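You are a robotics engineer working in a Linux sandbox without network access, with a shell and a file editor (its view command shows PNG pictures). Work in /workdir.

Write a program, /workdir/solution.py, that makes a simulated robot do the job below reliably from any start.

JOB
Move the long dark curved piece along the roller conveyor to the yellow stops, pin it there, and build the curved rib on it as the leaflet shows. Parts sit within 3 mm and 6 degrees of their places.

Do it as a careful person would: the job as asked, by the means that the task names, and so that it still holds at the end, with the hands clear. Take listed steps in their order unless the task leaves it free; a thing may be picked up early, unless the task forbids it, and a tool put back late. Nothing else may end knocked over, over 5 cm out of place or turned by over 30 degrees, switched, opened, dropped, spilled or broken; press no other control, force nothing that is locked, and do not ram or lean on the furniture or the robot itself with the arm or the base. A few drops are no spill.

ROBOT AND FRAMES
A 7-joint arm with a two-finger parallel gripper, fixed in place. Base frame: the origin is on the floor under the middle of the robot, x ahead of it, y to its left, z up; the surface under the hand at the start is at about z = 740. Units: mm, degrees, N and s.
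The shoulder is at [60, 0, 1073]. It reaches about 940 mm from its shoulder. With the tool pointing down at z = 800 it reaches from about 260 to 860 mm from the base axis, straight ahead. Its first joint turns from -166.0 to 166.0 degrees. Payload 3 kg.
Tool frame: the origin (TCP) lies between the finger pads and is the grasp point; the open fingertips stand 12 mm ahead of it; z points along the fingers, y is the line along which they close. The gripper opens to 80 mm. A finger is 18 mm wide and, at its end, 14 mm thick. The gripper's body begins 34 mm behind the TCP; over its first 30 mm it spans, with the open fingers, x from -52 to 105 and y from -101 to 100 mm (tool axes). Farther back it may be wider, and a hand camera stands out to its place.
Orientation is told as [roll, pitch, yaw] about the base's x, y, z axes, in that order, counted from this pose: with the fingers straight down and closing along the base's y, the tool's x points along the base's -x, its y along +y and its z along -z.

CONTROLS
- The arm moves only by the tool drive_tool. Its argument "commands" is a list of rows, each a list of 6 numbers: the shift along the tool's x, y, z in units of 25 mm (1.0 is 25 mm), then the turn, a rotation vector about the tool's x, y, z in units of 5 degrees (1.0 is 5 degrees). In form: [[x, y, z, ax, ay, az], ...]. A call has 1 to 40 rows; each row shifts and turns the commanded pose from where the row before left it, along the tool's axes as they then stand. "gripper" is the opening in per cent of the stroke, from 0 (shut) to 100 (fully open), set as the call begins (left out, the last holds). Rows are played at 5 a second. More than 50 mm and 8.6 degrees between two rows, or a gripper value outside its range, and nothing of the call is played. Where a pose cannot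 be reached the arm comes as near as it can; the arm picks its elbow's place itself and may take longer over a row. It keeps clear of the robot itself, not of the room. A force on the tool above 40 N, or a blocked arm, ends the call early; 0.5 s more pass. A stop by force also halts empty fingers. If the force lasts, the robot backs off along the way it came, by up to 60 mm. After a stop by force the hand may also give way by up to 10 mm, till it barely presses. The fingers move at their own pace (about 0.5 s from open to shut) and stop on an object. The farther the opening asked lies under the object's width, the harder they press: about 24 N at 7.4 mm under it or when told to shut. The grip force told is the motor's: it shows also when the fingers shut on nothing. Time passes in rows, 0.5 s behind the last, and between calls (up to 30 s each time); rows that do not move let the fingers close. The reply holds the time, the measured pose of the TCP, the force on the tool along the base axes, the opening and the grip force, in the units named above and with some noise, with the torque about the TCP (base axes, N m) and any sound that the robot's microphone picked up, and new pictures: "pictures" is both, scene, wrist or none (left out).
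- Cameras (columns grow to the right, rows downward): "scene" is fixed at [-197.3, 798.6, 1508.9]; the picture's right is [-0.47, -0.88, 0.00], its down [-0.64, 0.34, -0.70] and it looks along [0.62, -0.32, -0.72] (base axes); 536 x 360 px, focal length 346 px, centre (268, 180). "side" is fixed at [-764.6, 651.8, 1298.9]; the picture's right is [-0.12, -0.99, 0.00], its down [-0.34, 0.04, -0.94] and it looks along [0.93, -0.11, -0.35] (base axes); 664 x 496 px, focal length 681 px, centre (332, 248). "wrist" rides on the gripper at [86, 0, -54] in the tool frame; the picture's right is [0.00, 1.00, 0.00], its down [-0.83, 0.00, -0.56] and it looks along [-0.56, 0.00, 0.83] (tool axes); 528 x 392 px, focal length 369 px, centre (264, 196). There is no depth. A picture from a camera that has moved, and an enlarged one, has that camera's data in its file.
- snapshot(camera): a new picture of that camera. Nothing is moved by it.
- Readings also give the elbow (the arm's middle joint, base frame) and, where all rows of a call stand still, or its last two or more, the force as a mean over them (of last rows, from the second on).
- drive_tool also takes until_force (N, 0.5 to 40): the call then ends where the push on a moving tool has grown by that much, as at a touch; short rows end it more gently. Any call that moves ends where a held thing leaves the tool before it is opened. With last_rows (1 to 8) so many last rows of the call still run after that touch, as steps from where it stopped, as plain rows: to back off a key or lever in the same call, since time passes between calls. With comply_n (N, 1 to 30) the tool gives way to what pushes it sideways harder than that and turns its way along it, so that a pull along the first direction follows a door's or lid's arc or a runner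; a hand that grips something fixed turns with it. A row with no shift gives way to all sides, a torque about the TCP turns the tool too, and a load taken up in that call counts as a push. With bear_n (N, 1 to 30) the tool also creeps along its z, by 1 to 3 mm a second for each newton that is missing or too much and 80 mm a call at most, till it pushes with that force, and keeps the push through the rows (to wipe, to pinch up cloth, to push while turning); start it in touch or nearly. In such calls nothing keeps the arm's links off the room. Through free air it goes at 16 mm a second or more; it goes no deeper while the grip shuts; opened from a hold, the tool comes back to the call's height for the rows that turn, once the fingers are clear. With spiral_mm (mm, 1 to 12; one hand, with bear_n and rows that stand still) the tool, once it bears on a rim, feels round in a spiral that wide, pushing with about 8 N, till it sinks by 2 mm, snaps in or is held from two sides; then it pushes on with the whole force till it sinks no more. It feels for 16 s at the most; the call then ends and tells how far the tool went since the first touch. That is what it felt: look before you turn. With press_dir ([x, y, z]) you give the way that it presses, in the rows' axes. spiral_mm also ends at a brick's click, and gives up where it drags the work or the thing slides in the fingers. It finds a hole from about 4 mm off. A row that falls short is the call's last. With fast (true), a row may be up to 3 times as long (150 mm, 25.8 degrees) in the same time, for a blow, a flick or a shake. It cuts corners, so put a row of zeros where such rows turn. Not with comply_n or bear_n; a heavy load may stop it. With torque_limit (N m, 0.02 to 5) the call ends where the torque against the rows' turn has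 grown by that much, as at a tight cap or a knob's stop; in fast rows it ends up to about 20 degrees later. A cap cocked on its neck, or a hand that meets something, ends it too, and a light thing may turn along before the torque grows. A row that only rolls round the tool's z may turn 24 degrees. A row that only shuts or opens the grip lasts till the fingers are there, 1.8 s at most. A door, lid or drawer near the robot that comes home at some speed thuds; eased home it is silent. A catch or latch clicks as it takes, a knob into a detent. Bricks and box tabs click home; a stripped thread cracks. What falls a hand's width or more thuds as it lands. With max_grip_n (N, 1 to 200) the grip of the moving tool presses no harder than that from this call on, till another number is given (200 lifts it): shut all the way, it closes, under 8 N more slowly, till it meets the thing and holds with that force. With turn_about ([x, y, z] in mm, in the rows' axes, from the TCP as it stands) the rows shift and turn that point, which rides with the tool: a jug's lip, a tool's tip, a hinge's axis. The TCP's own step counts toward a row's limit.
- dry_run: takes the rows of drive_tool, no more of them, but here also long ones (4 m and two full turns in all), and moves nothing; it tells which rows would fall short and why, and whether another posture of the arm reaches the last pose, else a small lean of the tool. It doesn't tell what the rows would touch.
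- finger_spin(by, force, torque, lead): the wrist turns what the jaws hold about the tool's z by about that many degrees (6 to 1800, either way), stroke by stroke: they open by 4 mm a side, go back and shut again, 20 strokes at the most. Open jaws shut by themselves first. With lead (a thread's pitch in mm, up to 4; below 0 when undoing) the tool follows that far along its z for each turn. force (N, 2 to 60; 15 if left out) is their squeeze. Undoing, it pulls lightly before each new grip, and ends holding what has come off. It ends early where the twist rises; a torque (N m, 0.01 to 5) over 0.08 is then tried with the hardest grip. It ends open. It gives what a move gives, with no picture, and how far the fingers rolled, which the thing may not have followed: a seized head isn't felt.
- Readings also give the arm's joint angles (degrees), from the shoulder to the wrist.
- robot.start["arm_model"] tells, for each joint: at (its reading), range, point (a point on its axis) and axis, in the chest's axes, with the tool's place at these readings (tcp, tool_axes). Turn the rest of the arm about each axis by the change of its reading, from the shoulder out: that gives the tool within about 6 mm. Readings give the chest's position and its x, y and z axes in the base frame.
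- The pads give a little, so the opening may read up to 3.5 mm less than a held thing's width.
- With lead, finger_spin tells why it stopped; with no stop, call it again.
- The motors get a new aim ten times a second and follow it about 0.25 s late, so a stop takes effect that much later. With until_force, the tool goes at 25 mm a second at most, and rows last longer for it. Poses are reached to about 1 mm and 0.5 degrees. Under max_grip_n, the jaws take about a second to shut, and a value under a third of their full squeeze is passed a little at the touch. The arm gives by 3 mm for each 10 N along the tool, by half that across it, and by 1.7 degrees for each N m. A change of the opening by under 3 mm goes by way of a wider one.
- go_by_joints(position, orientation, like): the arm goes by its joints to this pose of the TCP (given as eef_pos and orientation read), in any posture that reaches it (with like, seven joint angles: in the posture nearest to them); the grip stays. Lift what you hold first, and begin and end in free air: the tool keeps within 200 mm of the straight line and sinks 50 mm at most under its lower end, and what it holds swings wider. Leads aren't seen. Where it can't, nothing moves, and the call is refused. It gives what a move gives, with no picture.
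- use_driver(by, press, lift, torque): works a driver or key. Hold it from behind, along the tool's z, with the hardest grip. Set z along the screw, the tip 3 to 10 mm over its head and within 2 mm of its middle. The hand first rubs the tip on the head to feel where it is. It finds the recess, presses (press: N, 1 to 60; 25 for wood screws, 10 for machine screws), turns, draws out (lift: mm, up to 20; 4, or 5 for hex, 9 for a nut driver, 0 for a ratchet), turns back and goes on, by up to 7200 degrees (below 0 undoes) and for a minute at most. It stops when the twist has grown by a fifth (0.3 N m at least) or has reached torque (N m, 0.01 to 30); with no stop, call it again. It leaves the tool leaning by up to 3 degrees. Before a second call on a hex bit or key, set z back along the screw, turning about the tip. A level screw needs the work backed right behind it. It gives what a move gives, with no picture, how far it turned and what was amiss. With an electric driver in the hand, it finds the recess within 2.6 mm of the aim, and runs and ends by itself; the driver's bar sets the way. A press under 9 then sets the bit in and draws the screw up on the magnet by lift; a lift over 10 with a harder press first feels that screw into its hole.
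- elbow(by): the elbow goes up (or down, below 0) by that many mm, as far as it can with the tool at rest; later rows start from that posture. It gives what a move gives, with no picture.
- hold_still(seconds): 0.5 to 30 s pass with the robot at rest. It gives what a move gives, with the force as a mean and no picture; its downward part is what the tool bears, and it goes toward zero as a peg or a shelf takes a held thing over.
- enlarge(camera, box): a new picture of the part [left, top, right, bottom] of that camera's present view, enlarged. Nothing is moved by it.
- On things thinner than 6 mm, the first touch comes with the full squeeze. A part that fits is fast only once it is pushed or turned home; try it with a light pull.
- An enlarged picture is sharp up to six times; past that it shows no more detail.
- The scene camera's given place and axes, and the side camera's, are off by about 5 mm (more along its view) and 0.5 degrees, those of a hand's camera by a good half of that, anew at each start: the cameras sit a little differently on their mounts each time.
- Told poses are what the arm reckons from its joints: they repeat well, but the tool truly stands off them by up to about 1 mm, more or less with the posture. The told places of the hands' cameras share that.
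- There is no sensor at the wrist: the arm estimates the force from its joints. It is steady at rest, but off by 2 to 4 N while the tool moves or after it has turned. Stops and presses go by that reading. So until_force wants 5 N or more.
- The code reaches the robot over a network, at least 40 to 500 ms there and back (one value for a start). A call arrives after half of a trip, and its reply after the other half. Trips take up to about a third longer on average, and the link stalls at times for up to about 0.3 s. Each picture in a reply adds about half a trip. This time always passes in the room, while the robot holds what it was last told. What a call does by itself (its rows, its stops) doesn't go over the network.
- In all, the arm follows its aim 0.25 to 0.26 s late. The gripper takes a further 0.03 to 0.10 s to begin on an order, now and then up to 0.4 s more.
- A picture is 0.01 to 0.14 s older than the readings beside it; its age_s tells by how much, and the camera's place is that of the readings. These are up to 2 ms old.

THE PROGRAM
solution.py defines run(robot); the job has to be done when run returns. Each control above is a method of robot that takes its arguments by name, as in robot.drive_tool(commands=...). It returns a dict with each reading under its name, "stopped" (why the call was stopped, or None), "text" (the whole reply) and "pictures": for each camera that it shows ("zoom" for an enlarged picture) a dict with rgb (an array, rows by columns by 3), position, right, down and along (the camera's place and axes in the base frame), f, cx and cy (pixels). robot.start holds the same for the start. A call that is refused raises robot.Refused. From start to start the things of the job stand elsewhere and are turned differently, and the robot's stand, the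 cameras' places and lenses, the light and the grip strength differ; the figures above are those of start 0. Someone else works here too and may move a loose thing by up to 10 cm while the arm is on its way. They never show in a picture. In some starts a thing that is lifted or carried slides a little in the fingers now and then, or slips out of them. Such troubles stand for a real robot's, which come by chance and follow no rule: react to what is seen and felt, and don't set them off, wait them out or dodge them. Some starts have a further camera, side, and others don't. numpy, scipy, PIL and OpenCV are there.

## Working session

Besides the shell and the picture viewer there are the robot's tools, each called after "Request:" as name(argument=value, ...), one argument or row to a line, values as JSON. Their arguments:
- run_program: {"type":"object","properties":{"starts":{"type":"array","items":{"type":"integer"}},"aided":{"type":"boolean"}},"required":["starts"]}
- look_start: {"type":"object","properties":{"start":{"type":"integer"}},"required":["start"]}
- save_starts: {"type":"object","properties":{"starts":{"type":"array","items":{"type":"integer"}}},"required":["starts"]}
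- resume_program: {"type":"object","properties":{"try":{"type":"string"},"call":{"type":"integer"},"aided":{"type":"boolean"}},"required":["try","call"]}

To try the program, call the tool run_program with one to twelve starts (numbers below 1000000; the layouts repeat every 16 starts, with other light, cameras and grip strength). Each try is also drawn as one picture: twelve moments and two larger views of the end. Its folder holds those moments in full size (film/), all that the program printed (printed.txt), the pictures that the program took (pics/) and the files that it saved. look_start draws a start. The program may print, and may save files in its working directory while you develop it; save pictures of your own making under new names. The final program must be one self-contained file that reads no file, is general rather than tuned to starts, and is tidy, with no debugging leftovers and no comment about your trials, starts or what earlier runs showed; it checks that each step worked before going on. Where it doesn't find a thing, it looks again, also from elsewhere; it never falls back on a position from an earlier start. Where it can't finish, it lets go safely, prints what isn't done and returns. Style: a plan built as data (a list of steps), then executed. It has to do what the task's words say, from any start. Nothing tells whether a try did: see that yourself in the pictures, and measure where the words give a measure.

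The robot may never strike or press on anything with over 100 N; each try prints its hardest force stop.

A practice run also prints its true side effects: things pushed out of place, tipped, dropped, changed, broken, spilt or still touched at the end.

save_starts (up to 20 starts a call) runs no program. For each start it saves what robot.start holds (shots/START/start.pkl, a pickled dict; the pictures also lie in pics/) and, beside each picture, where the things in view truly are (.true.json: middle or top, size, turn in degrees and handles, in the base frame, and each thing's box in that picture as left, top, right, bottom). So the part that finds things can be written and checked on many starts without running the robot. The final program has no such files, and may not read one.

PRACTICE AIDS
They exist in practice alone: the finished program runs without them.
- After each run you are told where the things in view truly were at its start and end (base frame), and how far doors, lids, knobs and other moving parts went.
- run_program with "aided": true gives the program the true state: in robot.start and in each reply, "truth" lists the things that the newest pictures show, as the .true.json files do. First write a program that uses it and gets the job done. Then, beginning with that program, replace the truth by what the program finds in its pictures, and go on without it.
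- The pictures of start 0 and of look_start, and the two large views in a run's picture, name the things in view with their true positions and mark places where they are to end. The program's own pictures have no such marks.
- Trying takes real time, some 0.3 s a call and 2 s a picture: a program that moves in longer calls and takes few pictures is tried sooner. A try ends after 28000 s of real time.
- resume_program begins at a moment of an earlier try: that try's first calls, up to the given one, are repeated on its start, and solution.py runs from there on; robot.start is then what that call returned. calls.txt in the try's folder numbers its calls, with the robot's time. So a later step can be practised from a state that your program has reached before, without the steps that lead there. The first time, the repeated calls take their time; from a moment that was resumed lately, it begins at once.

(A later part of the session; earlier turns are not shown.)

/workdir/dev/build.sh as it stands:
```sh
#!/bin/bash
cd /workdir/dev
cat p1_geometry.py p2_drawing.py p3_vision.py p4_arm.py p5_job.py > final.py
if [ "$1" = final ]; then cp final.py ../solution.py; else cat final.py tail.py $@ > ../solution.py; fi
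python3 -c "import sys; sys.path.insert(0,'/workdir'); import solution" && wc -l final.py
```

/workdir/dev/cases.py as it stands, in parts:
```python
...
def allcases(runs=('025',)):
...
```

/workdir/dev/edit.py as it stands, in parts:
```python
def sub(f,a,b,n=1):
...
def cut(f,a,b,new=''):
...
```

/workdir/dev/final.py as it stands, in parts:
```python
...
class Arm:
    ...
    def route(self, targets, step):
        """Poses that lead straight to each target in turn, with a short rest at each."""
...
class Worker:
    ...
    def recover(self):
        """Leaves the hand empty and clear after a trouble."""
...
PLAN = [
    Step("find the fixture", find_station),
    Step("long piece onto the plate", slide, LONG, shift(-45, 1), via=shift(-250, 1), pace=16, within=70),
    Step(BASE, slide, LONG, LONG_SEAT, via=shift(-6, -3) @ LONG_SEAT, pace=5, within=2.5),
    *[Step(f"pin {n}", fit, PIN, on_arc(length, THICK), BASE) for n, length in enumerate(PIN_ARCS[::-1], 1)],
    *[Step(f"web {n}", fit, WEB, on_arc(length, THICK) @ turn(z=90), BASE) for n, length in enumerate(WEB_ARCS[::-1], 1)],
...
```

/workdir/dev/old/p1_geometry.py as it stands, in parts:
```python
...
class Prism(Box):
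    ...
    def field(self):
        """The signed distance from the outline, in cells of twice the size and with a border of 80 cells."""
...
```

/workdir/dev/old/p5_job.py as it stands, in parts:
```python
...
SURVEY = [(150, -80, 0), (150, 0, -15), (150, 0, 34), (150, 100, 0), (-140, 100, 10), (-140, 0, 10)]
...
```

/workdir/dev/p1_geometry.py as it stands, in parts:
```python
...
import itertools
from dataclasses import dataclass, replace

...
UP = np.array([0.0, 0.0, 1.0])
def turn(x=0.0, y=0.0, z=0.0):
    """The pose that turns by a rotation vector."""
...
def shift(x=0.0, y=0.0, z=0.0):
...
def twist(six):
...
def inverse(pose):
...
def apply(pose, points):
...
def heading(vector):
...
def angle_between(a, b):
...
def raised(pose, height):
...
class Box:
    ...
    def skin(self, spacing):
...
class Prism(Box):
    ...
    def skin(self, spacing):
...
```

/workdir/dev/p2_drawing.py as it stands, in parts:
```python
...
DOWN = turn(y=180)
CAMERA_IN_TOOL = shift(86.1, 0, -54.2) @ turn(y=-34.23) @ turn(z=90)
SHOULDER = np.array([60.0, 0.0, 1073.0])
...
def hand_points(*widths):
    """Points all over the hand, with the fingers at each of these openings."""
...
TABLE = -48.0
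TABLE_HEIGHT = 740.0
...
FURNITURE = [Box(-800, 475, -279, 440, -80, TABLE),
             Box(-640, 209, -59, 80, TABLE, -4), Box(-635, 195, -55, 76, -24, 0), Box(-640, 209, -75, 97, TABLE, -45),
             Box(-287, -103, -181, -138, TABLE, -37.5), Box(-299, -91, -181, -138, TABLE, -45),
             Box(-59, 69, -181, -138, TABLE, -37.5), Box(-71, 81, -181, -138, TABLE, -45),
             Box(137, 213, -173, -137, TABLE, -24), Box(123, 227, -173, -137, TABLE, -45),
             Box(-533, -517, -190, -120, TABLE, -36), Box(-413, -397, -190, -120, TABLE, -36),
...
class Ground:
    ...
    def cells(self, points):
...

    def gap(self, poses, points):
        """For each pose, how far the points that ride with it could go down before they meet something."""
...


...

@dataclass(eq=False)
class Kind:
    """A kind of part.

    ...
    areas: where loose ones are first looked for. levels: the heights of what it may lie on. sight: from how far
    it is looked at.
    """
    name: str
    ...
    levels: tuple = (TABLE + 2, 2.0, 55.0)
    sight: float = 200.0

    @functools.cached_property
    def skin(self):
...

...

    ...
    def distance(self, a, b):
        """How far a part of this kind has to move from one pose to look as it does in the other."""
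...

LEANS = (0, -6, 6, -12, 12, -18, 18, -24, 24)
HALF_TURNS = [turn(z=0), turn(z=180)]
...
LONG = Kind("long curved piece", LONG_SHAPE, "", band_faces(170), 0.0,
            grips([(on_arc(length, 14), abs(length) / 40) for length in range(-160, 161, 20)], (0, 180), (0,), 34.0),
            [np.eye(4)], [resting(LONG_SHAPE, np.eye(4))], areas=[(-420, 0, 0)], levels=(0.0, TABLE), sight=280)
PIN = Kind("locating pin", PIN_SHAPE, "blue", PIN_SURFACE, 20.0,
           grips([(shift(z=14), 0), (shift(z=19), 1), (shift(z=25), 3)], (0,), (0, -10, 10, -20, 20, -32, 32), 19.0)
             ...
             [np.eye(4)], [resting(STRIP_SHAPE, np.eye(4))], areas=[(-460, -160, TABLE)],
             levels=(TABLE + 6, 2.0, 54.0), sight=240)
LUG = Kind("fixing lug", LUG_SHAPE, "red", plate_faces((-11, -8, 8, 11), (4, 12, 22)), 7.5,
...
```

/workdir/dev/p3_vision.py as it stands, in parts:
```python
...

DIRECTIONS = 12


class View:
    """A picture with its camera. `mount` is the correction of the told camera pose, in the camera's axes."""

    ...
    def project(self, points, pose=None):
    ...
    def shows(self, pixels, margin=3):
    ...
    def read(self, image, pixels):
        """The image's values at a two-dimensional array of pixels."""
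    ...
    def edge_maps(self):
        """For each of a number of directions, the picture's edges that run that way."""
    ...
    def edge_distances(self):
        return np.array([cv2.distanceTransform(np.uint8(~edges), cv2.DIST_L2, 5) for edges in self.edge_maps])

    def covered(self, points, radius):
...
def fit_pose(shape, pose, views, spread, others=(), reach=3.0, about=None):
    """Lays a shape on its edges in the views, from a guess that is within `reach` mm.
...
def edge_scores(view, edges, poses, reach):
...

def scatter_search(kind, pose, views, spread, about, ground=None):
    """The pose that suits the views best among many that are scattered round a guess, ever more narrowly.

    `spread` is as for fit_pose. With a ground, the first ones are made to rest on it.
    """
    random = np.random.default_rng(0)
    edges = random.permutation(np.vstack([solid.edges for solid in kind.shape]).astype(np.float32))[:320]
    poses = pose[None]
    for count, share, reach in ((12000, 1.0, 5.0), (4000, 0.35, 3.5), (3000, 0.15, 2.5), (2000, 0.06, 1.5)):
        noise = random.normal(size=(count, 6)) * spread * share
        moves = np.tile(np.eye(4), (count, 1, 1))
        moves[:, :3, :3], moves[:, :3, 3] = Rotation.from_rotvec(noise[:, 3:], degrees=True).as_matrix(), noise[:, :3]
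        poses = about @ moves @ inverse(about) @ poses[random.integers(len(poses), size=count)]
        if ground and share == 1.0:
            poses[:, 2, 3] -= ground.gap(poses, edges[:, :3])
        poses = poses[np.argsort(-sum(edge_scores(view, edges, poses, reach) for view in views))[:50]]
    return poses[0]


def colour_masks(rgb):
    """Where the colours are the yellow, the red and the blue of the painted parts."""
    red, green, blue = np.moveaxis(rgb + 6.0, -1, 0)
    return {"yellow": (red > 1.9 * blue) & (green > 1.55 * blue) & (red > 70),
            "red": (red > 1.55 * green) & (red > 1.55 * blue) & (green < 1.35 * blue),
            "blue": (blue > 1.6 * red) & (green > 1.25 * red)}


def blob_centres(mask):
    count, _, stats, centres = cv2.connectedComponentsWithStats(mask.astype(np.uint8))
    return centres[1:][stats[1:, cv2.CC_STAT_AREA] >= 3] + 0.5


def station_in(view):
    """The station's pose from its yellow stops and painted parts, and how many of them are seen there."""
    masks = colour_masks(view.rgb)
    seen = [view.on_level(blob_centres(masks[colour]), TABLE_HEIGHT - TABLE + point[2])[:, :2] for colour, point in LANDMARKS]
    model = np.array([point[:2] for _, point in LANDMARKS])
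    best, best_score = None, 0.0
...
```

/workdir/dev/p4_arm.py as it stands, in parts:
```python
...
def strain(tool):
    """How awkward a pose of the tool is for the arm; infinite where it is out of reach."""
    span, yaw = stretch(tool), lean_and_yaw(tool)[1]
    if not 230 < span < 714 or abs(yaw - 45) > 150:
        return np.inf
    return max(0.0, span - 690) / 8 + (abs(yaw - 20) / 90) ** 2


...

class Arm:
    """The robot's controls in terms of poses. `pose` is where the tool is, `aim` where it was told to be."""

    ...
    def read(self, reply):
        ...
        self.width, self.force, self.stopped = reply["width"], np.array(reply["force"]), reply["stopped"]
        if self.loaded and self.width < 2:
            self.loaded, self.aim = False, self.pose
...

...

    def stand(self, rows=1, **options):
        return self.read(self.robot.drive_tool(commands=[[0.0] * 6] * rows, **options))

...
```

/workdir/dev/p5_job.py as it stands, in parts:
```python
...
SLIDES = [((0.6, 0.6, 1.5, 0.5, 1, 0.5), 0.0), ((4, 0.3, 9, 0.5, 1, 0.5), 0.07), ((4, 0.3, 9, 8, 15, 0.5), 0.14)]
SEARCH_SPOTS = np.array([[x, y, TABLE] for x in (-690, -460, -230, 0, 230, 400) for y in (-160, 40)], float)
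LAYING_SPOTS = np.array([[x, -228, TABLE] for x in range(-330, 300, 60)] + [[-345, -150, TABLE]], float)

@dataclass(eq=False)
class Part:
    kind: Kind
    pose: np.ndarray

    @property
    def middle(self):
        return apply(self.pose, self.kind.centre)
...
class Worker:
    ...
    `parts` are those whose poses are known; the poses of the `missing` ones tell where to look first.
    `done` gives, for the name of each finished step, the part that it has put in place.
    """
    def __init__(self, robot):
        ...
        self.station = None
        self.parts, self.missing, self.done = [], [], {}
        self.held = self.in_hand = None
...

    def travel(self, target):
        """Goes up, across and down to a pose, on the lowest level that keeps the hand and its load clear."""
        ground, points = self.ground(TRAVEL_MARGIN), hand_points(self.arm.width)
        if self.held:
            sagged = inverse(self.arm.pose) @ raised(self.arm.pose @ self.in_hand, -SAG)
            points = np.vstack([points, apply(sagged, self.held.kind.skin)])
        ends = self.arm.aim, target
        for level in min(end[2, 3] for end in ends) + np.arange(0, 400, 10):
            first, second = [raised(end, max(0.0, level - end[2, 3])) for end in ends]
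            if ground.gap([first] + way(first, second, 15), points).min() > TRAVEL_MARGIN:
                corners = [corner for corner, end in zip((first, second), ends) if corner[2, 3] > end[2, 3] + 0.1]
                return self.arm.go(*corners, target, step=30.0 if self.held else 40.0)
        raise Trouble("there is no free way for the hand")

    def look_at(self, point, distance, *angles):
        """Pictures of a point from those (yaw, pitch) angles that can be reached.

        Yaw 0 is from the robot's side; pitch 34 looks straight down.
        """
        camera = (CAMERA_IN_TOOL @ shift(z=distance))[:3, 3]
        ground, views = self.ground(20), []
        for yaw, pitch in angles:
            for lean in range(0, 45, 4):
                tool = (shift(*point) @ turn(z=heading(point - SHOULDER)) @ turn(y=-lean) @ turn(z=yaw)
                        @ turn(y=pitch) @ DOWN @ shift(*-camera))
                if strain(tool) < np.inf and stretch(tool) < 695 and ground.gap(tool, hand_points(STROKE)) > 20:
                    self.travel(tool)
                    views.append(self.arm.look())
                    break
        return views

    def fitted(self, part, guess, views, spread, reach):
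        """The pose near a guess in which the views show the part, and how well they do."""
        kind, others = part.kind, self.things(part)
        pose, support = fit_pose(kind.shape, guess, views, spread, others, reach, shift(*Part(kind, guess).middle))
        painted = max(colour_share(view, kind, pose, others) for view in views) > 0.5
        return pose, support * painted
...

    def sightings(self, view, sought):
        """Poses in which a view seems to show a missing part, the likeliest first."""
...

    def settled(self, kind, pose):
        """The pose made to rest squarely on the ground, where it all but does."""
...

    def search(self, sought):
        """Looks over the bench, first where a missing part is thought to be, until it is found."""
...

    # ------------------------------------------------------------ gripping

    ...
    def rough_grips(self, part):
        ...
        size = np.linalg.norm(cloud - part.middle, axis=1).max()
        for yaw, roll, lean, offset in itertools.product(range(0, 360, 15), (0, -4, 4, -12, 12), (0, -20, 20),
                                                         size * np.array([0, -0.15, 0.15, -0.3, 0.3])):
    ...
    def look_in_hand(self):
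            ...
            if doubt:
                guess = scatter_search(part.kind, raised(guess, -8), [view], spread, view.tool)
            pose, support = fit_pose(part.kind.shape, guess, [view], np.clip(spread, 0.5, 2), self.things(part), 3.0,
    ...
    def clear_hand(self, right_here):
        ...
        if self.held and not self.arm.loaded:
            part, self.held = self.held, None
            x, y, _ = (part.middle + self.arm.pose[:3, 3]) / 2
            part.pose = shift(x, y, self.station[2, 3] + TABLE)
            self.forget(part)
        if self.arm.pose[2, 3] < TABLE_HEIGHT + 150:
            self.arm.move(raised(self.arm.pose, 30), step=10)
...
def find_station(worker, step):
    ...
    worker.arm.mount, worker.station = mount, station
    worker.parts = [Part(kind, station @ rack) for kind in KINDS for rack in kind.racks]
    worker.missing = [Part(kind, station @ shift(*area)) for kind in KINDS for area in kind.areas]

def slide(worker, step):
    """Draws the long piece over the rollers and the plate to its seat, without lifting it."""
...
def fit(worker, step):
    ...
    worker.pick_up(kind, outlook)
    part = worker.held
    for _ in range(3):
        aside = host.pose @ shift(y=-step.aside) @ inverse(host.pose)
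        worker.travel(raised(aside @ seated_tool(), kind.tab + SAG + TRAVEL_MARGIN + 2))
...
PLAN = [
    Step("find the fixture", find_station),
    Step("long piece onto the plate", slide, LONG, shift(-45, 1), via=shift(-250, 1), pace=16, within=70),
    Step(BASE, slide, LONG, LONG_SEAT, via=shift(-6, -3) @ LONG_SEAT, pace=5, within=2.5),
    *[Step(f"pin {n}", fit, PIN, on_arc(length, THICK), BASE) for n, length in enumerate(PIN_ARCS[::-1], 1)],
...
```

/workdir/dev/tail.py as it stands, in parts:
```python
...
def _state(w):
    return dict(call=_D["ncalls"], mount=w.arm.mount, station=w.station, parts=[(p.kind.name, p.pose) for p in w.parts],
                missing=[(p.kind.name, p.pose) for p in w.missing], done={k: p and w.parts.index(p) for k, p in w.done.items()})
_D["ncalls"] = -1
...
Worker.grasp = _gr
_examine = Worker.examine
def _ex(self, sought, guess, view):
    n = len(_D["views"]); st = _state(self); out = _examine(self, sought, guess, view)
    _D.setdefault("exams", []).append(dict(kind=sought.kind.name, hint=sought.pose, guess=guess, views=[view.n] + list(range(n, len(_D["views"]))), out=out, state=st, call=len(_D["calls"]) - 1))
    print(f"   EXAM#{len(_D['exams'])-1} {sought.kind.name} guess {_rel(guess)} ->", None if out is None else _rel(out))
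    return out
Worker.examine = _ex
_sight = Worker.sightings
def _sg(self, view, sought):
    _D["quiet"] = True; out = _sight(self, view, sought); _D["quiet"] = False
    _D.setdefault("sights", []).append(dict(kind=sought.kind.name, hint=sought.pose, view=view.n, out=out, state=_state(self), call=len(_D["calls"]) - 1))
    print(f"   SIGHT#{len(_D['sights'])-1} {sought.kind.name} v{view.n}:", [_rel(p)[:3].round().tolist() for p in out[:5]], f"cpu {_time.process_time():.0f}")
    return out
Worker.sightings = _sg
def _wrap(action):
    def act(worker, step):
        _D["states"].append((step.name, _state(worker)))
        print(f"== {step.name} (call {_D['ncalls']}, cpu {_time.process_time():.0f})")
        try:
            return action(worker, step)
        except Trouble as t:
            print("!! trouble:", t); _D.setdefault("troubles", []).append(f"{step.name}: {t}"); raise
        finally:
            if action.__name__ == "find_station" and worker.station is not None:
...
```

```bash
cd /workdir/dev; cat > c6.py <<'E'
from c4 import *
import collections
R=collections.defaultdict(list)
for n,(r,i,D,c) in enumerate(allcases()):
    st=c['after']['state']; now=[(KN[k],p) for k,p in st['parts']]; S=st['station']
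    B=[viewof(D,b) for b in c['after']['views']]
    for k,p in now:
        oth=[(FURNITURE,S)]+[(k2.shape,p2) for k2,p2 in now if p2 is not p]
        q,s=fit_pose(k.shape,p,B,(1,1,1,1,1,1),oth,2.0,shift(*apply(p,k.centre)))
        z=apply(inverse(S),p[:3,3])[2]
        R[k.name,z>-10].append((round(s,2),round(float(k.distance(p,q)),1),n))
for k,v in R.items(): print(k,len(v),sorted(v)[:5],'med',np.median([x[0] for x in v]),sorted(v,key=lambda x:-x[1])[:3])
E
time python3 c6.py 2>&1 | grep -v Warn
```

```text
('web plate', np.False_) 53 [(0.71, 0.6, 6), (0.71, 0.9, 7), (0.72, 0.7, 30), (0.73, 0.4, 6), (0.73, 0.8, 6)] med 0.79 [(0.8, 1.1, 11), (0.77, 1.1, 29), (0.76, 1.0, 10)]
('fixing lug', np.False_) 61 [(0.41, 0.7, 2), (0.43, 0.8, 3), (0.45, 1.7, 1), (0.46, 1.5, 4), (0.51, 1.5, 5)] med 0.75 [(0.45, 1.7, 1), (0.46, 1.5, 4), (0.51, 1.5, 5)]
('lifting eye', np.False_) 31 [(0.76, 1.2, 6), (0.77, 0.9, 7), (0.77, 1.0, 9), (0.79, 0.8, 28), (0.79, 0.8, 30)] med 0.83 [(0.76, 1.2, 6), (0.79, 1.2, 8), (0.83, 1.1, 11)]
('long curved piece', np.True_) 32 [(0.8, 1.5, 7), (0.81, 1.1, 8), (0.81, 1.5, 6), (0.83, 1.1, 9), (0.85, 0.9, 20)] med 0.92 [(0.93, 2.2, 15), (0.93, 1.8, 10), (0.94, 1.8, 28)]
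('locating pin', np.False_) 3 [(0.77, 0.7, 28), (0.83, 2.1, 21), (0.88, 0.6, 0)] med 0.83 [(0.83, 2.1, 21), (0.77, 0.7, 28), (0.88, 0.6, 0)]
('short curved strip', np.False_) 26 [(0.75, 1.0, 13), (0.76, 0.7, 17), (0.77, 0.6, 16), (0.77, 0.8, 18), (0.78, 0.8, 11)] med 0.87 [(0.75, 1.0, 13), (0.91, 1.0, 22), (0.91, 1.0, 23)]
('locating pin', np.True_) 27 [(0.86, 0.8, 11), (0.88, 0.9, 6), (0.88, 1.1, 7), (0.9, 0.7, 4), (0.9, 1.1, 15)] med 0.94 [(0.93, 1.3, 12), (0.95, 1.3, 14), (0.94, 1.1, 1)]
('web plate', np.True_) 11 [(0.73, 0.8, 8), (0.77, 0.8, 9), (0.83, 0.4, 29), (0.84, 0.6, 31), (0.84, 0.8, 30)] med 0.85 [(0.87, 0.9, 18), (0.73, 0.8, 8), (0.77, 0.8, 9)]
('short curved strip', np.True_) 2 [(0.89, 0.7, 19), (0.9, 1.0, 20)] med 0.895 [(0.9, 1.0, 20), (0.89, 0.7, 19)]
('fixing lug', np.True_) 1 [(0.88, 0.6, 20)] med 0.88 [(0.88, 0.6, 20)]
real	0m24.284s
user	0m24.187s
sys	0m0.200s
```

```bash
cd /workdir/dev; python3 - <<'E'
from edit import *
# ---- vision
sub('p3_vision.py','''        return np.array([cv2.distanceTransform(np.uint8(~edges), cv2.DIST_L2, 5) for edges in self.edge_maps])
''','''        return np.minimum([cv2.distanceTransform(np.uint8(~edges), cv2.DIST_L2, 5) for edges in self.edge_maps], 50)

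    def off_axis(self, point):
        return angle_between(self.pose[:3, 2], point - self.pose[:3, 3])
''')
cut('p3_vision.py','def scatter_search','def colour_masks','''def scatter_search(kind, pose, views, spread, about, ground=None):
    """The few poses that suit the views best among many that are scattered round a guess, ever more narrowly.

    `spread` is as for fit_pose. With a ground, the first ones are made to rest on it.
    """
    random = np.random.default_rng(len(views))
    edges = random.permutation(np.vstack([solid.edges for solid in kind.shape]).astype(np.float32))
    poses = pose[None]
    for count, share, most, reach, points, kept in SCATTERINGS:
        noise = random.normal(size=(count, 6)) * np.minimum(np.multiply(spread, share), most)
        moves = np.tile(np.eye(4), (count, 1, 1))
        moves[:, :3, :3], moves[:, :3, 3] = Rotation.from_rotvec(noise[:, 3:], degrees=True).as_matrix(), noise[:, :3]
        poses = about @ moves @ inverse(about) @ poses[random.integers(len(poses), size=count)]
        if ground and share == 1.0:
            poses[:, 2, 3] -= ground.gap(poses, edges[:points, :3])
        poses = poses[np.argsort(-sum(edge_scores(view, edges[:points], poses, reach) for view in views))[:kept]]
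    distinct = []
    for pose in poses:
        if len(distinct) < 3 and all(kind.distance(pose, other) > 4 for other in distinct):
            distinct.append(pose)
    return distinct


def busiest_places(views, grid, size):
    """The points of a grid at which the views have most edges within about that size, the busiest first."""
    total, count = 0.0, 0.5
    for view in views:
        pixels = view.project(grid)
        blur = size * view.f / (view.pose[2, 3] - TABLE_HEIGHT)
        density = cv2.GaussianBlur(np.float32(view.edge_maps.any(0)), (0, 0), blur)
        total, count = total + view.read(density, pixels) * view.shows(pixels, 10), count + view.shows(pixels, 10)
    density = total / count
    peaks = (density == ndimage.maximum_filter(density, 11)) & (density > 0.012)
    return grid[peaks][np.argsort(-density[peaks])]


''')
sub('p3_vision.py','DIRECTIONS = 12\n','''DIRECTIONS = 12
# Rounds of a scatter search: poses tried, share of the spread, its limit, reach of an edge, edge points, poses kept.
SCATTERINGS = ((30000, 1.0, 180, 6.0, 100, 300), (9000, 0.35, 8, 4.0, 150, 150),
               (5000, 0.15, 4, 2.5, 250, 80), (3000, 0.06, 2, 1.5, 320, 500))
''')
# ---- drawing
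sub('p2_drawing.py','''    def gap(self, poses, points):''','''    def grid(self, height):
        """A grid of points at that height over all that stands on the bench."""
        points = np.dstack(np.meshgrid(np.arange(-760, 460, 4.0), np.arange(-276, 160, 4.0), 0))
        points[..., 2] = self.heights[self.cells(points)] + height
        return apply(inverse(self.back), points)

    def gap(self, poses, points):''')
sub('p2_drawing.py','''it is looked at.
    """''','''it is looked at. scatter: how far it may be shifted and turned from where it seems to be.
    """''')
sub('p2_drawing.py','''    sight: float = 200.0
''','''    sight: float = 200.0
    scatter: tuple = TUMBLED
''')
sub('p2_drawing.py','''@dataclass(eq=False)
class Kind:''','''TUMBLED, TILTED = (9, 9, 9, 100, 100, 100), (7, 7, 7, 20, 6, 3)


@dataclass(eq=False)
class Kind:''')
sub('p2_drawing.py','levels=(0.0, TABLE), sight=280)','levels=(0.0, TABLE),\n            sight=280, scatter=TILTED)')
sub('p2_drawing.py','sight=240)','sight=240, scatter=TILTED)')
sub('p2_drawing.py','LEANS = (0, -6, 6, -12, 12, -18, 18, -24, 24)','LEANS = (0, -6, 6, -12, 12, -18, 18, -24, 24, -34, 34, -45, 45)')
# ---- arm
sub('p4_arm.py','''    span, yaw = stretch(tool), lean_and_yaw(tool)[1]
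    if not 230 < span < 714 or abs(yaw - 45) > 150:
        return np.inf
    return max(0.0, span - 690) / 8 + (abs(yaw - 20) / 90) ** 2''','''    span, lean, yaw = stretch(tool), angle_between(-tool[:3, 2], UP), lean_and_yaw(tool)[1]
    if not 230 < span < 714 or abs(yaw - 45) > 150 or lean > 65:
        return np.inf
    return max(0.0, span - 690) / 8 + ((yaw - 20) / 90) ** 2 + (lean / 45) ** 4''')
sub('p4_arm.py','''class Arm:''','''def arch(heights):
    """The indices at which a string bends that is drawn taut over these evenly spaced heights."""
    bends = [0]
    while (last := bends[-1]) < len(heights) - 1:
        slopes = (heights[last + 1:] - heights[last]) / np.arange(1, len(heights) - last)
        bends.append(last + 1 + np.flatnonzero(slopes > slopes.max() - 0.05)[-1])
    return bends


class Arm:''')
sub('p4_arm.py','''        if self.loaded and self.width < 2:''','''        self.elbow_swing = abs(reply["joint angles"][2])
        if self.loaded and self.width < 2:''')
sub('p4_arm.py','''    def stand(self''','''    def raise_elbow(self):
        if self.elbow_swing > 35:
            self.read(self.robot.elbow(by=80))
            self.aim = self.pose

    def stand(self''')
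# ---- worker
sub('p1_geometry.py','from dataclasses import dataclass, replace','from dataclasses import dataclass, field, replace')
sub('p5_job.py','''SEARCH_SPOTS = np.array([[x, y, TABLE] for x in (-690, -460, -230, 0, 230, 400) for y in (-160, 40)], float)
''','''SURVEY = [((x, -100, -30), 20) for x in (-560, -380, -160, 60, 280)] + [((0, 20, 0), 34)]
CLOSE_LOOKS = [((0, -5),), ((65, 0), (-65, 0)), ((0, 34), (115, 0))]
''')
sub('p5_job.py','''class Part:
    kind: Kind
    pose: np.ndarray
''','''class Part:
    """A part and its pose. `places` are where it has been or was to go; the first is where the overview shows it."""
    kind: Kind
    pose: np.ndarray
    places: list = field(default_factory=list)
''')
sub('p5_job.py','''    `done` gives''','''    `overview` holds the first pictures of the whole bench. `done` gives''')
sub('p5_job.py','self.parts, self.missing, self.done = [], [], {}','self.parts, self.missing, self.overview, self.done = [], [], [], {}')
cut('p5_job.py','    def travel(self','    def fitted(self','''    def travel(self, target):
        """Goes to a pose over the lowest arch that keeps the hand and its load clear."""
        points = hand_points(self.arm.width)
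        if self.held:
            sagged = inverse(self.arm.pose) @ raised(self.arm.pose @ self.in_hand, -SAG)
            points = np.vstack([points, apply(sagged, self.held.kind.skin)])
        poses = [self.arm.aim] + way(self.arm.aim, target, 10)
        lifts = np.maximum(0, TRAVEL_MARGIN - self.ground(TRAVEL_MARGIN).gap(poses, points))
        self.arm.go(*[raised(poses[k], lifts[k]) for k in arch(lifts) if lifts[k] > 0], target,
                    step=30.0 if self.held else 40.0)

    def look_from(self, tool):
        self.travel(tool)
        self.arm.raise_elbow()
        if self.arm.width < STROKE - 3:
            self.arm.open(STROKE)
        return self.arm.look()

    def look_at(self, point, distance, *angles):
        """Pictures of a point from those (yaw, pitch) angles that can be reached.

        Yaw 0 is from the robot's side; pitch 34 looks straight down.
        """
        camera = (CAMERA_IN_TOOL @ shift(z=distance))[:3, 3]
        ground, views = self.ground(20), []
        for yaw, pitch in angles:
            for lean in range(0, 45, 4):
                tool = (shift(*point) @ turn(z=heading(point - SHOULDER)) @ turn(y=-lean) @ turn(z=yaw)
                        @ turn(y=pitch) @ DOWN @ shift(*-camera))
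                if (strain(tool) < np.inf and stretch(tool) < 695 and ground.gap(tool, hand_points(STROKE)) > 20
                        and self.arm.reaches(tool)):
                    views.append(self.look_from(tool))
                    break
        return views

''')
cut('p5_job.py','    def sightings(self','    def settled(self','''    def survey(self):
        """Pictures of the whole bench, taken from the same poses each time."""
        if self.overview:
            return [self.look_from(view.tool) for view in self.overview]
        views = []
        for spot, pitch in SURVEY:
            point = apply(self.station, spot)
            views += self.look_at(point, 400, (heading(self.station[:3, 1]) - heading(point - SHOULDER), pitch))
        self.overview = views
        return views

    def news(self, views):
        """A survey's views with only the edges that are new since the overview and not due to known parts."""
        if views is self.overview:
            return views
        explained = [apply(part.pose, solid.edges[:, :3]) for part in self.parts for solid in part.kind.shape]
        explained += [apply(part.places[0], part.kind.fine_skin) for part in self.parts + self.missing
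                      if part.places and (part in self.missing or not part.sits_at(part.places[0]))]
        return [view.news(earlier, np.vstack(explained)) for view, earlier in zip(views, self.overview)]

    def sightings(self, view, sought):
        """Poses in which a view seems to show a missing part at rest, and how well, the likeliest first."""
        kind, ground = sought.kind, self.ground(0)
        fits = [self.fitted(sought, guess, [view], (3, 3, 3, 4, 4, 4), 4.0)
                for rest, level in itertools.product(kind.rests, kind.levels)
                for guess in outline_matches(view, kind, rest, self.station[2, 3] + level)
                if -25 < ground.gap(guess, kind.skin) < 25]
        result, pixels = [], [view.project(part.middle) for part in self.parts if part.kind is kind]
        for pose, support in sorted(fits, key=lambda pair: -pair[1]):
            pixel = view.project(Part(kind, pose).middle)
            if support > 0.45 and all(np.linalg.norm(pixel - other) > 12 for other in pixels):
                result.append((pose, support))
                pixels.append(pixel)
        return result

    def leads(self, sought, views, news):
        """Poses near which a missing part may be, each with the support that a closer look has to reach.

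        First come places that are known for its kind, then what has changed, then whatever has its outline.
        """
        kind = sought.kind
        places = [place for part in self.parts + self.missing if part.kind is kind for place in part.places]
        for place in [sought.pose] + places:
            if not self.knows(kind, place) and self.fitted(sought, place, views, (3, 3, 3, 4, 4, 4), 3.0)[1] > 0.55:
                yield place, 0.7
        if news is not views and kind.scatter is TUMBLED:
            for point in busiest_places(news, self.ground(0).grid(12), 11)[:4]:
                yield shift(*point - kind.centre), 0.62
        doubtful = []
        elsewhere = (view for angles in ((0, -10), (80, 0), (-80, 0)) for view in self.look_at(sought.middle, 340, angles))
        for view in itertools.chain(sorted(views, key=lambda view: view.off_axis(sought.middle)), elsewhere):
            for pose, support in self.sightings(view, sought)[:3]:
                if support > 0.65:
                    yield pose, 0.72
                else:
                    doubtful.append((support, pose))
        for _, pose in sorted(doubtful, key=lambda pair: -pair[0])[:5]:
            yield pose, 0.72

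    def knows(self, kind, pose):
        return any(np.linalg.norm(part.middle - apply(pose, kind.centre)) < 6 for part in self.parts if part.kind is kind)

    def examine(self, sought, guess, views):
        """Looks at a lead from more and more sides; gives the pose that suits best and how well it does."""
        kind, ground, middle = sought.kind, self.ground(0), Part(sought.kind, guess).middle
        about = shift(*middle) @ turn(z=heading(guess[:3, 0]))
        far, near, pose = sorted(views, key=lambda view: view.off_axis(middle))[:2], [], guess
        for number, angles in enumerate(CLOSE_LOOKS):
            near += self.look_at(middle, kind.sight, *angles)
            starts = [pose] + (scatter_search(kind, guess, far + near, kind.scatter, about, ground) if number else [])
            fits = [self.fitted(sought, start, far[:1] + near, (4, 4, 4, 6, 6, 4), 3.0 if number else 5.0)
                    for start in starts]
            pose, support = max(fits, key=lambda pair: pair[1] * (not self.knows(kind, pair[0])))
            if support > (0.8, 0.74, 0)[number] or number and support < 0.55:
                break
        plausible = near and not self.knows(kind, pose) and self.ground(2).gap(pose, kind.skin) < 6
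        return pose, support * bool(plausible)

''')
cut('p5_job.py','    def search(self','    # ------------------------------------------------------------ gripping','''    def search(self):
        """Looks over the bench, checks on the loose parts and finds those that are missing."""
        views = self.survey()
        for part in [part for part in self.parts if part not in self.done.values()]:
            if self.fitted(part, part.pose, views, (1, 1, 1, 1, 1, 1), 2.0)[1] < 0.6:
                self.forget(part)
        for sought in self.missing[::-1]:
            news = self.news(views)
            for guess, least in self.leads(sought, views, news):
                pose, support = self.examine(sought, guess, news)
                if support > least:
                    break
            else:
                raise Trouble(f"a {sought.kind.name} is nowhere to be seen")
            sought.pose = pose if sought.kind.distance(pose, sought.pose) < 2 else self.settled(sought.kind, pose)
            sought.places = sought.places or [sought.pose]
            self.missing.remove(sought)
            self.parts.append(sought)

    def loose(self, kind):
        """The parts of a kind that are not yet fitted, all of them found."""
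        if self.missing:
            self.search()
        return [part for part in self.parts if part.kind is kind and (kind is LONG or part not in self.done.values())]

''')
sub('p5_job.py','''guess = scatter_search(part.kind, raised(guess, -8), [view], spread, view.tool)''','''guess = scatter_search(part.kind, raised(guess, -8), [view], spread, view.tool)[0]''')
sub('p5_job.py','''            part, self.held = self.held, None
            x, y, _ = (part.middle + self.arm.pose[:3, 3]) / 2
            part.pose = shift(x, y, self.station[2, 3] + TABLE)
            self.forget(part)
''','''            self.forget(self.held)
            self.held = None
''')
sub('p5_job.py','[Part(kind, station @ rack) for','[Part(kind, station @ rack, [station @ rack]) for')
sub('p5_job.py','''    part = worker.held
    for _ in range(3):''','''    part = worker.held
    part.places.append(host.pose @ step.seat)
    for _ in range(3):''')
sub('p5_job.py','(0, -4, 4, -12, 12), (0, -20, 20),','(0, -4, 4, -12, 12), (0, -18, 18, -32, 32),')
sub('p5_job.py','''    Step("find the fixture", find_station),
''','''    Step("find the fixture", find_station),
    Step("find the parts", find_parts),
''')
sub('p5_job.py','''def slide(worker''','''def find_parts(worker, step):
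    worker.search()


def slide(worker''')
# ---- dev tail
cut('tail.py','_examine = Worker.examine','def _wrap(action)','''_examine = Worker.examine
def _ex(self, sought, guess, views):
    n = len(_D["views"]); st = _state(self); out = _examine(self, sought, guess, views)
    _D.setdefault("exams", []).append(dict(kind=sought.kind.name, hint=sought.pose, guess=guess, far=[v.n for v in views], views=list(range(n, len(_D["views"]))), out=out, state=st, call=len(_D["calls"]) - 1))
    tr = [t for c in _D["calls"][-6:] for t in c.get("truth") or [] if t["name"][-5:] == sought.kind.name[-5:]]
    mid = apply(out[0], (sought.kind.skin.max(0) + sought.kind.skin.min(0)) / 2)
    t = min(tr, key=lambda t: np.linalg.norm(t["centre"] - mid)) if tr else None
    print(f"   EXAM#{len(_D['exams'])-1} {sought.kind.name} guess {_rel(guess)[:3].round()} -> {_rel(out[0]).round()} tilt {angle_between(out[0][:3, 2], UP):.0f} sup {out[1]:.2f} views {len(_D['views']) - n}", t and f"true err {np.linalg.norm(t['centre'] - mid):.1f} tilt {t['tilt']}")
    return out
Worker.examine = _ex
_sight = Worker.sightings
def _sg(self, view, sought):
    _D["quiet"] = True; out = _sight(self, view, sought); _D["quiet"] = False
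    _D.setdefault("sights", []).append(dict(kind=sought.kind.name, hint=sought.pose, view=view.n, out=out, state=_state(self), call=len(_D["calls"]) - 1))
    print(f"   SIGHT#{len(_D['sights'])-1} {sought.kind.name} v{view.n}:", [(_rel(p)[:3].round().tolist(), round(s, 2)) for p, s in out[:4]], f"cpu {_time.process_time():.0f}")
    return out
Worker.sightings = _sg
_survey0 = Worker.survey
def _sv(self):
    out = _survey0(self); _D.setdefault("surveys", []).append(dict(views=[v.n for v in out], state=_state(self))); print("   SURVEY", [v.n for v in out])
    return out
Worker.survey = _sv
''')
sub('tail.py','''missing=[(p.kind.name, p.pose) for p in w.missing],''','''missing=[(p.kind.name, p.pose) for p in w.missing], places=[list(p.places) for p in w.parts + w.missing], overview=[v.n for v in w.overview],''')
E
grep -n "def all_grips" -B2 -A3 p2_drawing.py; ./build.sh
```

```text
195-
196-    @functools.cached_property
197:    def all_grips(self):
198-        return [replace(grip, tool=spin @ grip.tool) for grip in self.grips for spin in self.alike]
199-
200-    def distance(self, a, b):
1501 final.py
```

```bash
cd /workdir/dev; cat > x_drop.py <<'E'

# development only: let go of the part somewhere on its way
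import os as _os
_DROP = dict(p=0.5, seen=set(), rng=np.random.default_rng(int.from_bytes(_os.urandom(4), "little")))
_travel = Worker.travel
def _tr(self, target):
    rng = _DROP["rng"]
    if not self.held or id(self.held) in _DROP["seen"]:
        return _travel(self, target)
    _DROP["seen"].add(id(self.held))
    if rng.random() > _DROP["p"]:
        return _travel(self, target)
    arm, got = self.arm, []
    arm.go = lambda *t, **k: got.append(t)
    try: _travel(self, target)
    finally: del arm.go
    poses = arm.route(got[0], 10.0)
    k = int(rng.integers(1, len(poses))) if rng.random() < 0.4 else int(rng.integers(1, min(12, len(poses))))
    arm.go(*poses[2:k:3], poses[k] @ twist(rng.normal(size=6) * [1.5, 1.5, 0, 2, 3, 2]), step=30.0)
    print("   FORCED DROP", self.held.kind.name, _rel(arm.pose)[:3])
    _D.setdefault("drops", []).append((self.held.kind.name, _rel(arm.pose)[:3].round().tolist(), len(_D["calls"])))
    arm.stand(2, gripper=min(100.0, (arm.width + 14) / 0.8))
    arm.stand(3, gripper=0.0)
    arm.stand(3, gripper=0.0)
    print("   (still held)")
    return _travel(self, target)
Worker.travel = _tr
def _run(robot):
    worker, tries, skipped = Worker(robot), collections.Counter(), set()
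    while left := [step for step in PLAN if step.name not in worker.done and step.name not in skipped and (not step.host or step.host in worker.done)]:
        step = left[0]
        tries[step.name] += 1
        if tries[step.name] > 4:
            print("SKIP", step.name); skipped.add(step.name); worker.missing = []
            if step.kind is not None:
                odd = [p for p in worker.parts if p.kind is step.kind and p not in worker.done.values() and not p.sits_at(p.places[0])]
                for k, p in enumerate(odd): worker.done[f"dummy {step.name} {k}"] = p
            continue
        try:
            placed = step.action(worker, step)
            worker.done[step.name] = placed
        except (Trouble, robot.Refused) as trouble:
            print(f"{step.name}: {trouble}")
            if "nowhere" in str(trouble): tries[step.name] += 4
            worker.recover()
E
./build.sh x_drop.py
```

```text
1501 final.py
```

Request:
run_program(
  starts=[4,9],
  aided=true,
)

```text
start 4: the program ran to its end; ended at 1247 s after 629 calls; force stops 0; side effects: none; picture: runs/026_start4/film.png
truly, at the start (base frame, mm): long dark curved piece middle [292.0, 695.0, 792.0], turned -45.0 degrees; short curved strip middle [119.0, 632.0, 756.0], turned -34.0 degrees; web plate middle [298.0, 466.0, 771.0], turned 45.0 degrees; web plate middle [330.0, 433.0, 771.0], turned 45.0 degrees; web plate middle [363.0, 401.0, 771.0], turned 45.0 degrees; web plate middle [395.0, 368.0, 771.0], turned 45.0 degrees; fixing lug middle [455.0, 308.0, 764.0], turned 45.0 degrees; lifting eye middle [488.0, 276.0, 773.0], turned 45.0 degrees; fixing lug middle [520.0, 243.0, 764.0], turned 45.0 degrees; locating pin middle [629.0, 182.0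, 764.0], turned 129.0 degrees; locating pin middle [711.0, 182.0, 764.0], turned -32.0 degrees; conveyor roller middle [364.0, 640.0, 776.0], turned to -0.0 degrees (shut 0.0, open 360.0); conveyor roller middle [336.0, 668.0, 776.0], turned to -0.0 degrees (shut 0.0, open 360.0); conveyor roller middle [392.0, 612.0, 776.0], turned to 0.0 degrees (shut 0.0, open 360.0); conveyor roller middle [308.0, 697.0, 776.0], turned to -0.0 degrees (shut 0.0, open 360.0); conveyor roller middle [421.0, 583.0, 776.0], turned to 0.0 degrees (shut 0.0, open 360.0)
truly, at the end (base frame, mm): long dark curved piece middle [605.0, 399.0, 792.0], turned -45.0 degrees; short curved strip middle [612.0, 406.0, 840.0], turned -45.0 degrees; web plate middle [542.0, 471.0, 816.0], turned -123.0 degrees; web plate middle [677.0, 336.0, 816.0], turned 33.0 degrees; web plate middle [638.0, 388.0, 816.0], turned 41.0 degrees; web plate middle [593.0, 433.0, 816.0], turned 49.0 degrees; fixing lug middle [628.0, 41.0, 743.0], turned -45.0 degrees; lifting eye middle [617.0, 412.0, 866.0], turned 135.0 degrees; fixing lug middle [659.0, 363.0, 857.0], turned 127.0 degrees; locating pin middle [489.0, 500.0, 800.0], turned 155.0 degrees; locating pin middle [705.0, 284.0, 800.0], turned -52.0 degrees; conveyor roller middle [449.0, 555.0, 776.0], turned to 1283.5 degrees (shut 0.0, open 360.0); conveyor roller middle [421.0, 583.0, 776.0], turned to 618.6 degrees (shut 0.0, open 360.0); curved rib leaflet middle [631.0, 690.0, 873.0], turned -45.0 degrees; conveyor roller middle [392.0, 612.0, 776.0], turned to 597.3 degrees (shut 0.0, open 360.0)
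truly, parts that move: conveyor roller turns from 0 (shut) to 360 (open) degrees: -0 at the start, -0 to 704.9 on the way, 704.9 at the end; conveyor roller turns from 0 (shut) to 360 (open) degrees: -0 at the start, -0.1 to 753.4 on the way, 753.4 at the end; conveyor roller turns from 0 (shut) to 360 (open) degrees: 0 at the start, 0 to 597.3 on the way, 597.3 at the end; conveyor roller turns from 0 (shut) to 360 (open) degrees: -0 at the start, -0.2 to 728.4 on the way, 728.4 at the end; conveyor roller turns from 0 (shut) to 360 (open) degrees: 0 at the start, 0 to 618.6 on the way, 618.6 at the end; conveyor roller turns from 0 (shut) to 360 (open) degrees: 0 at the start, 0 to 1283.5 on the way, 1283.5 at the end; conveyor roller turns from 0 (shut) to 360 (open) degrees: 0 at the start, 0 to 1283.5 on the way, 1283.5 at the end; conveyor roller turns from 0 (shut) to 360 (open) degrees: -0 at the start, -0 to 137 on the way, 137 at the end
                                                                                                                                                                                                                                                                                                                                                                                                                                                                                                                                                                                                                                                                                                                                                                                                                                                                                                                                                                                                                                                                                                                                                                                                                                                                                                                                                                                                                                                                                             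                                                                                                                                                                                                                                                                                                                                                                                                                                                                                                                                                                                                                                                                                                              .
SLIPS ['web 1', 'lug 1', 'lug 2', 'lifting eye'] TROUBLES ['lug 1: the fixing lug is not where it should be', 'lug 2: the fixing lug is not where it should be', 'lug 2: the fingers did not close on the fixing lug', 'lug 2: the arm did not arrive (blocked or out of reach)', 'lifting eye: the lifting eye is not where it should be'] LEFT ['lug 2'] cpu 141 calls 524 views 172

start 9: the program ran to its end; ended at 1447 s after 794 calls; force stops 0; side effects: none; picture: runs/026_start9/film.png
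truly, at the start (base frame, mm): long dark curved piece middle [433.0, 695.0, 792.0], turned -45.0 degrees; short curved strip middle [311.0, 634.0, 756.0], turned -39.0 degrees; web plate middle [439.0, 466.0, 771.0], turned 45.0 degrees; web plate middle [472.0, 433.0, 771.0], turned 45.0 degrees; web plate middle [504.0, 401.0, 771.0], turned 45.0 degrees; web plate middle [537.0, 368.0, 771.0], turned 45.0 degrees; fixing lug middle [597.0, 308.0, 764.0], turned 45.0 degrees; lifting eye middle [629.0, 276.0, 773.0], turned 45.0 degrees; fixing lug middle [662.0, 243.0, 764.0], turned 45.0 degrees; locating pin middle [586.0, 447.0, 768.0], turned -127.0 degrees; locating pin middle [701.0, 92.0, 764.0], turned -97.0 degrees
truly, at the end (base frame, mm): long dark curved piece middle [746.0, 399.0, 792.0], turned -45.0 degrees; short curved strip middle [753.0, 406.0, 840.0], turned -45.0 degrees; web plate middle [735.0, 432.0, 816.0], turned 49.0 degrees; web plate middle [780.0, 387.0, 816.0], turned 41.0 degrees; web plate middle [818.0, 336.0, 816.0], turned 33.0 degrees; web plate middle [683.0, 471.0, 816.0], turned 57.0 degrees; fixing lug middle [800.0, 362.0, 857.0], turned -53.0 degrees; lifting eye middle [758.0, 411.0, 866.0], turned 135.0 degrees; fixing lug middle [685.0, 125.0, 743.0], turned -45.0 degrees; locating pin middle [631.0, 500.0, 800.0], turned 127.0 degrees; locating pin middle [847.0, 284.0, 800.0], turned -121.0 degrees; conveyor roller middle [591.0, 555.0, 776.0], turned to 1471.9 degrees (shut 0.0, open 360.0); conveyor roller middle [562.0, 583.0, 776.0], turned to 794.5 degrees (shut 0.0, open 360.0); conveyor roller middle [534.0, 612.0, 776.0], turned to 745.0 degrees (shut 0.0, open 360.0); curved rib leaflet middle [853.0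, 709.0, 873.0], turned -46.0 degrees
truly, parts that move: conveyor roller turns from 0 (shut) to 360 (open) degrees: 0 at the start, 0 to 1471.9 on the way, 1471.9 at the end; conveyor roller turns from 0 (shut) to 360 (open) degrees: 0 at the start, -0.6 to 794.5 on the way, 794.5 at the end; conveyor roller turns from 0 (shut) to 360 (open) degrees: 0 at the start, -0.4 to 745 on the way, 745 at the end; conveyor roller turns from 0 (shut) to 360 (open) degrees: 0 at the start, 0 to 1471.9 on the way, 1471.9 at the end; conveyor roller turns from 0 (shut) to 360 (open) degrees: -0 at the start, -0.3 to 770.5 on the way, 770.5 at the end; conveyor roller turns from 0 (shut) to 360 (open) degrees: -0 at the start, -0.3 to 800.9 on the way, 800.9 at the end; conveyor roller turns from 0 (shut) to 360 (open) degrees: -0 at the start, -0 to 290.9 on the way, 290.9 at the end; conveyor roller turns from 0 (shut) to 360 (open) degrees: -0 at the start, -0 to 126 on the way, 126 at the end
                                                                                                                                                                                                                                                                                                                                                                                                                                                                                                                                                                                                                                                                                                                                                                                                                                                                                                                                                                                                                                                                                                                                                                                                                                                                                                                                                                                                                                                     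                                                                                                                                                                                                                                                                                                                                                                                                                                                                                                                                                                                                                                                                                                                                                                                                                                                   .
SLIPS ['pin 1', 'pin 2', 'web 1', 'web 3', 'lug 2', 'lifting eye'] TROUBLES ['lug 2: the fixing lug cannot be gripped as it lies', 'lug 2: the fixing lug cannot be gripped as it lies', 'lug 2: the fixing lug cannot be gripped as it lies'] LEFT ['lug 2'] cpu 107 calls 671 views 203
```

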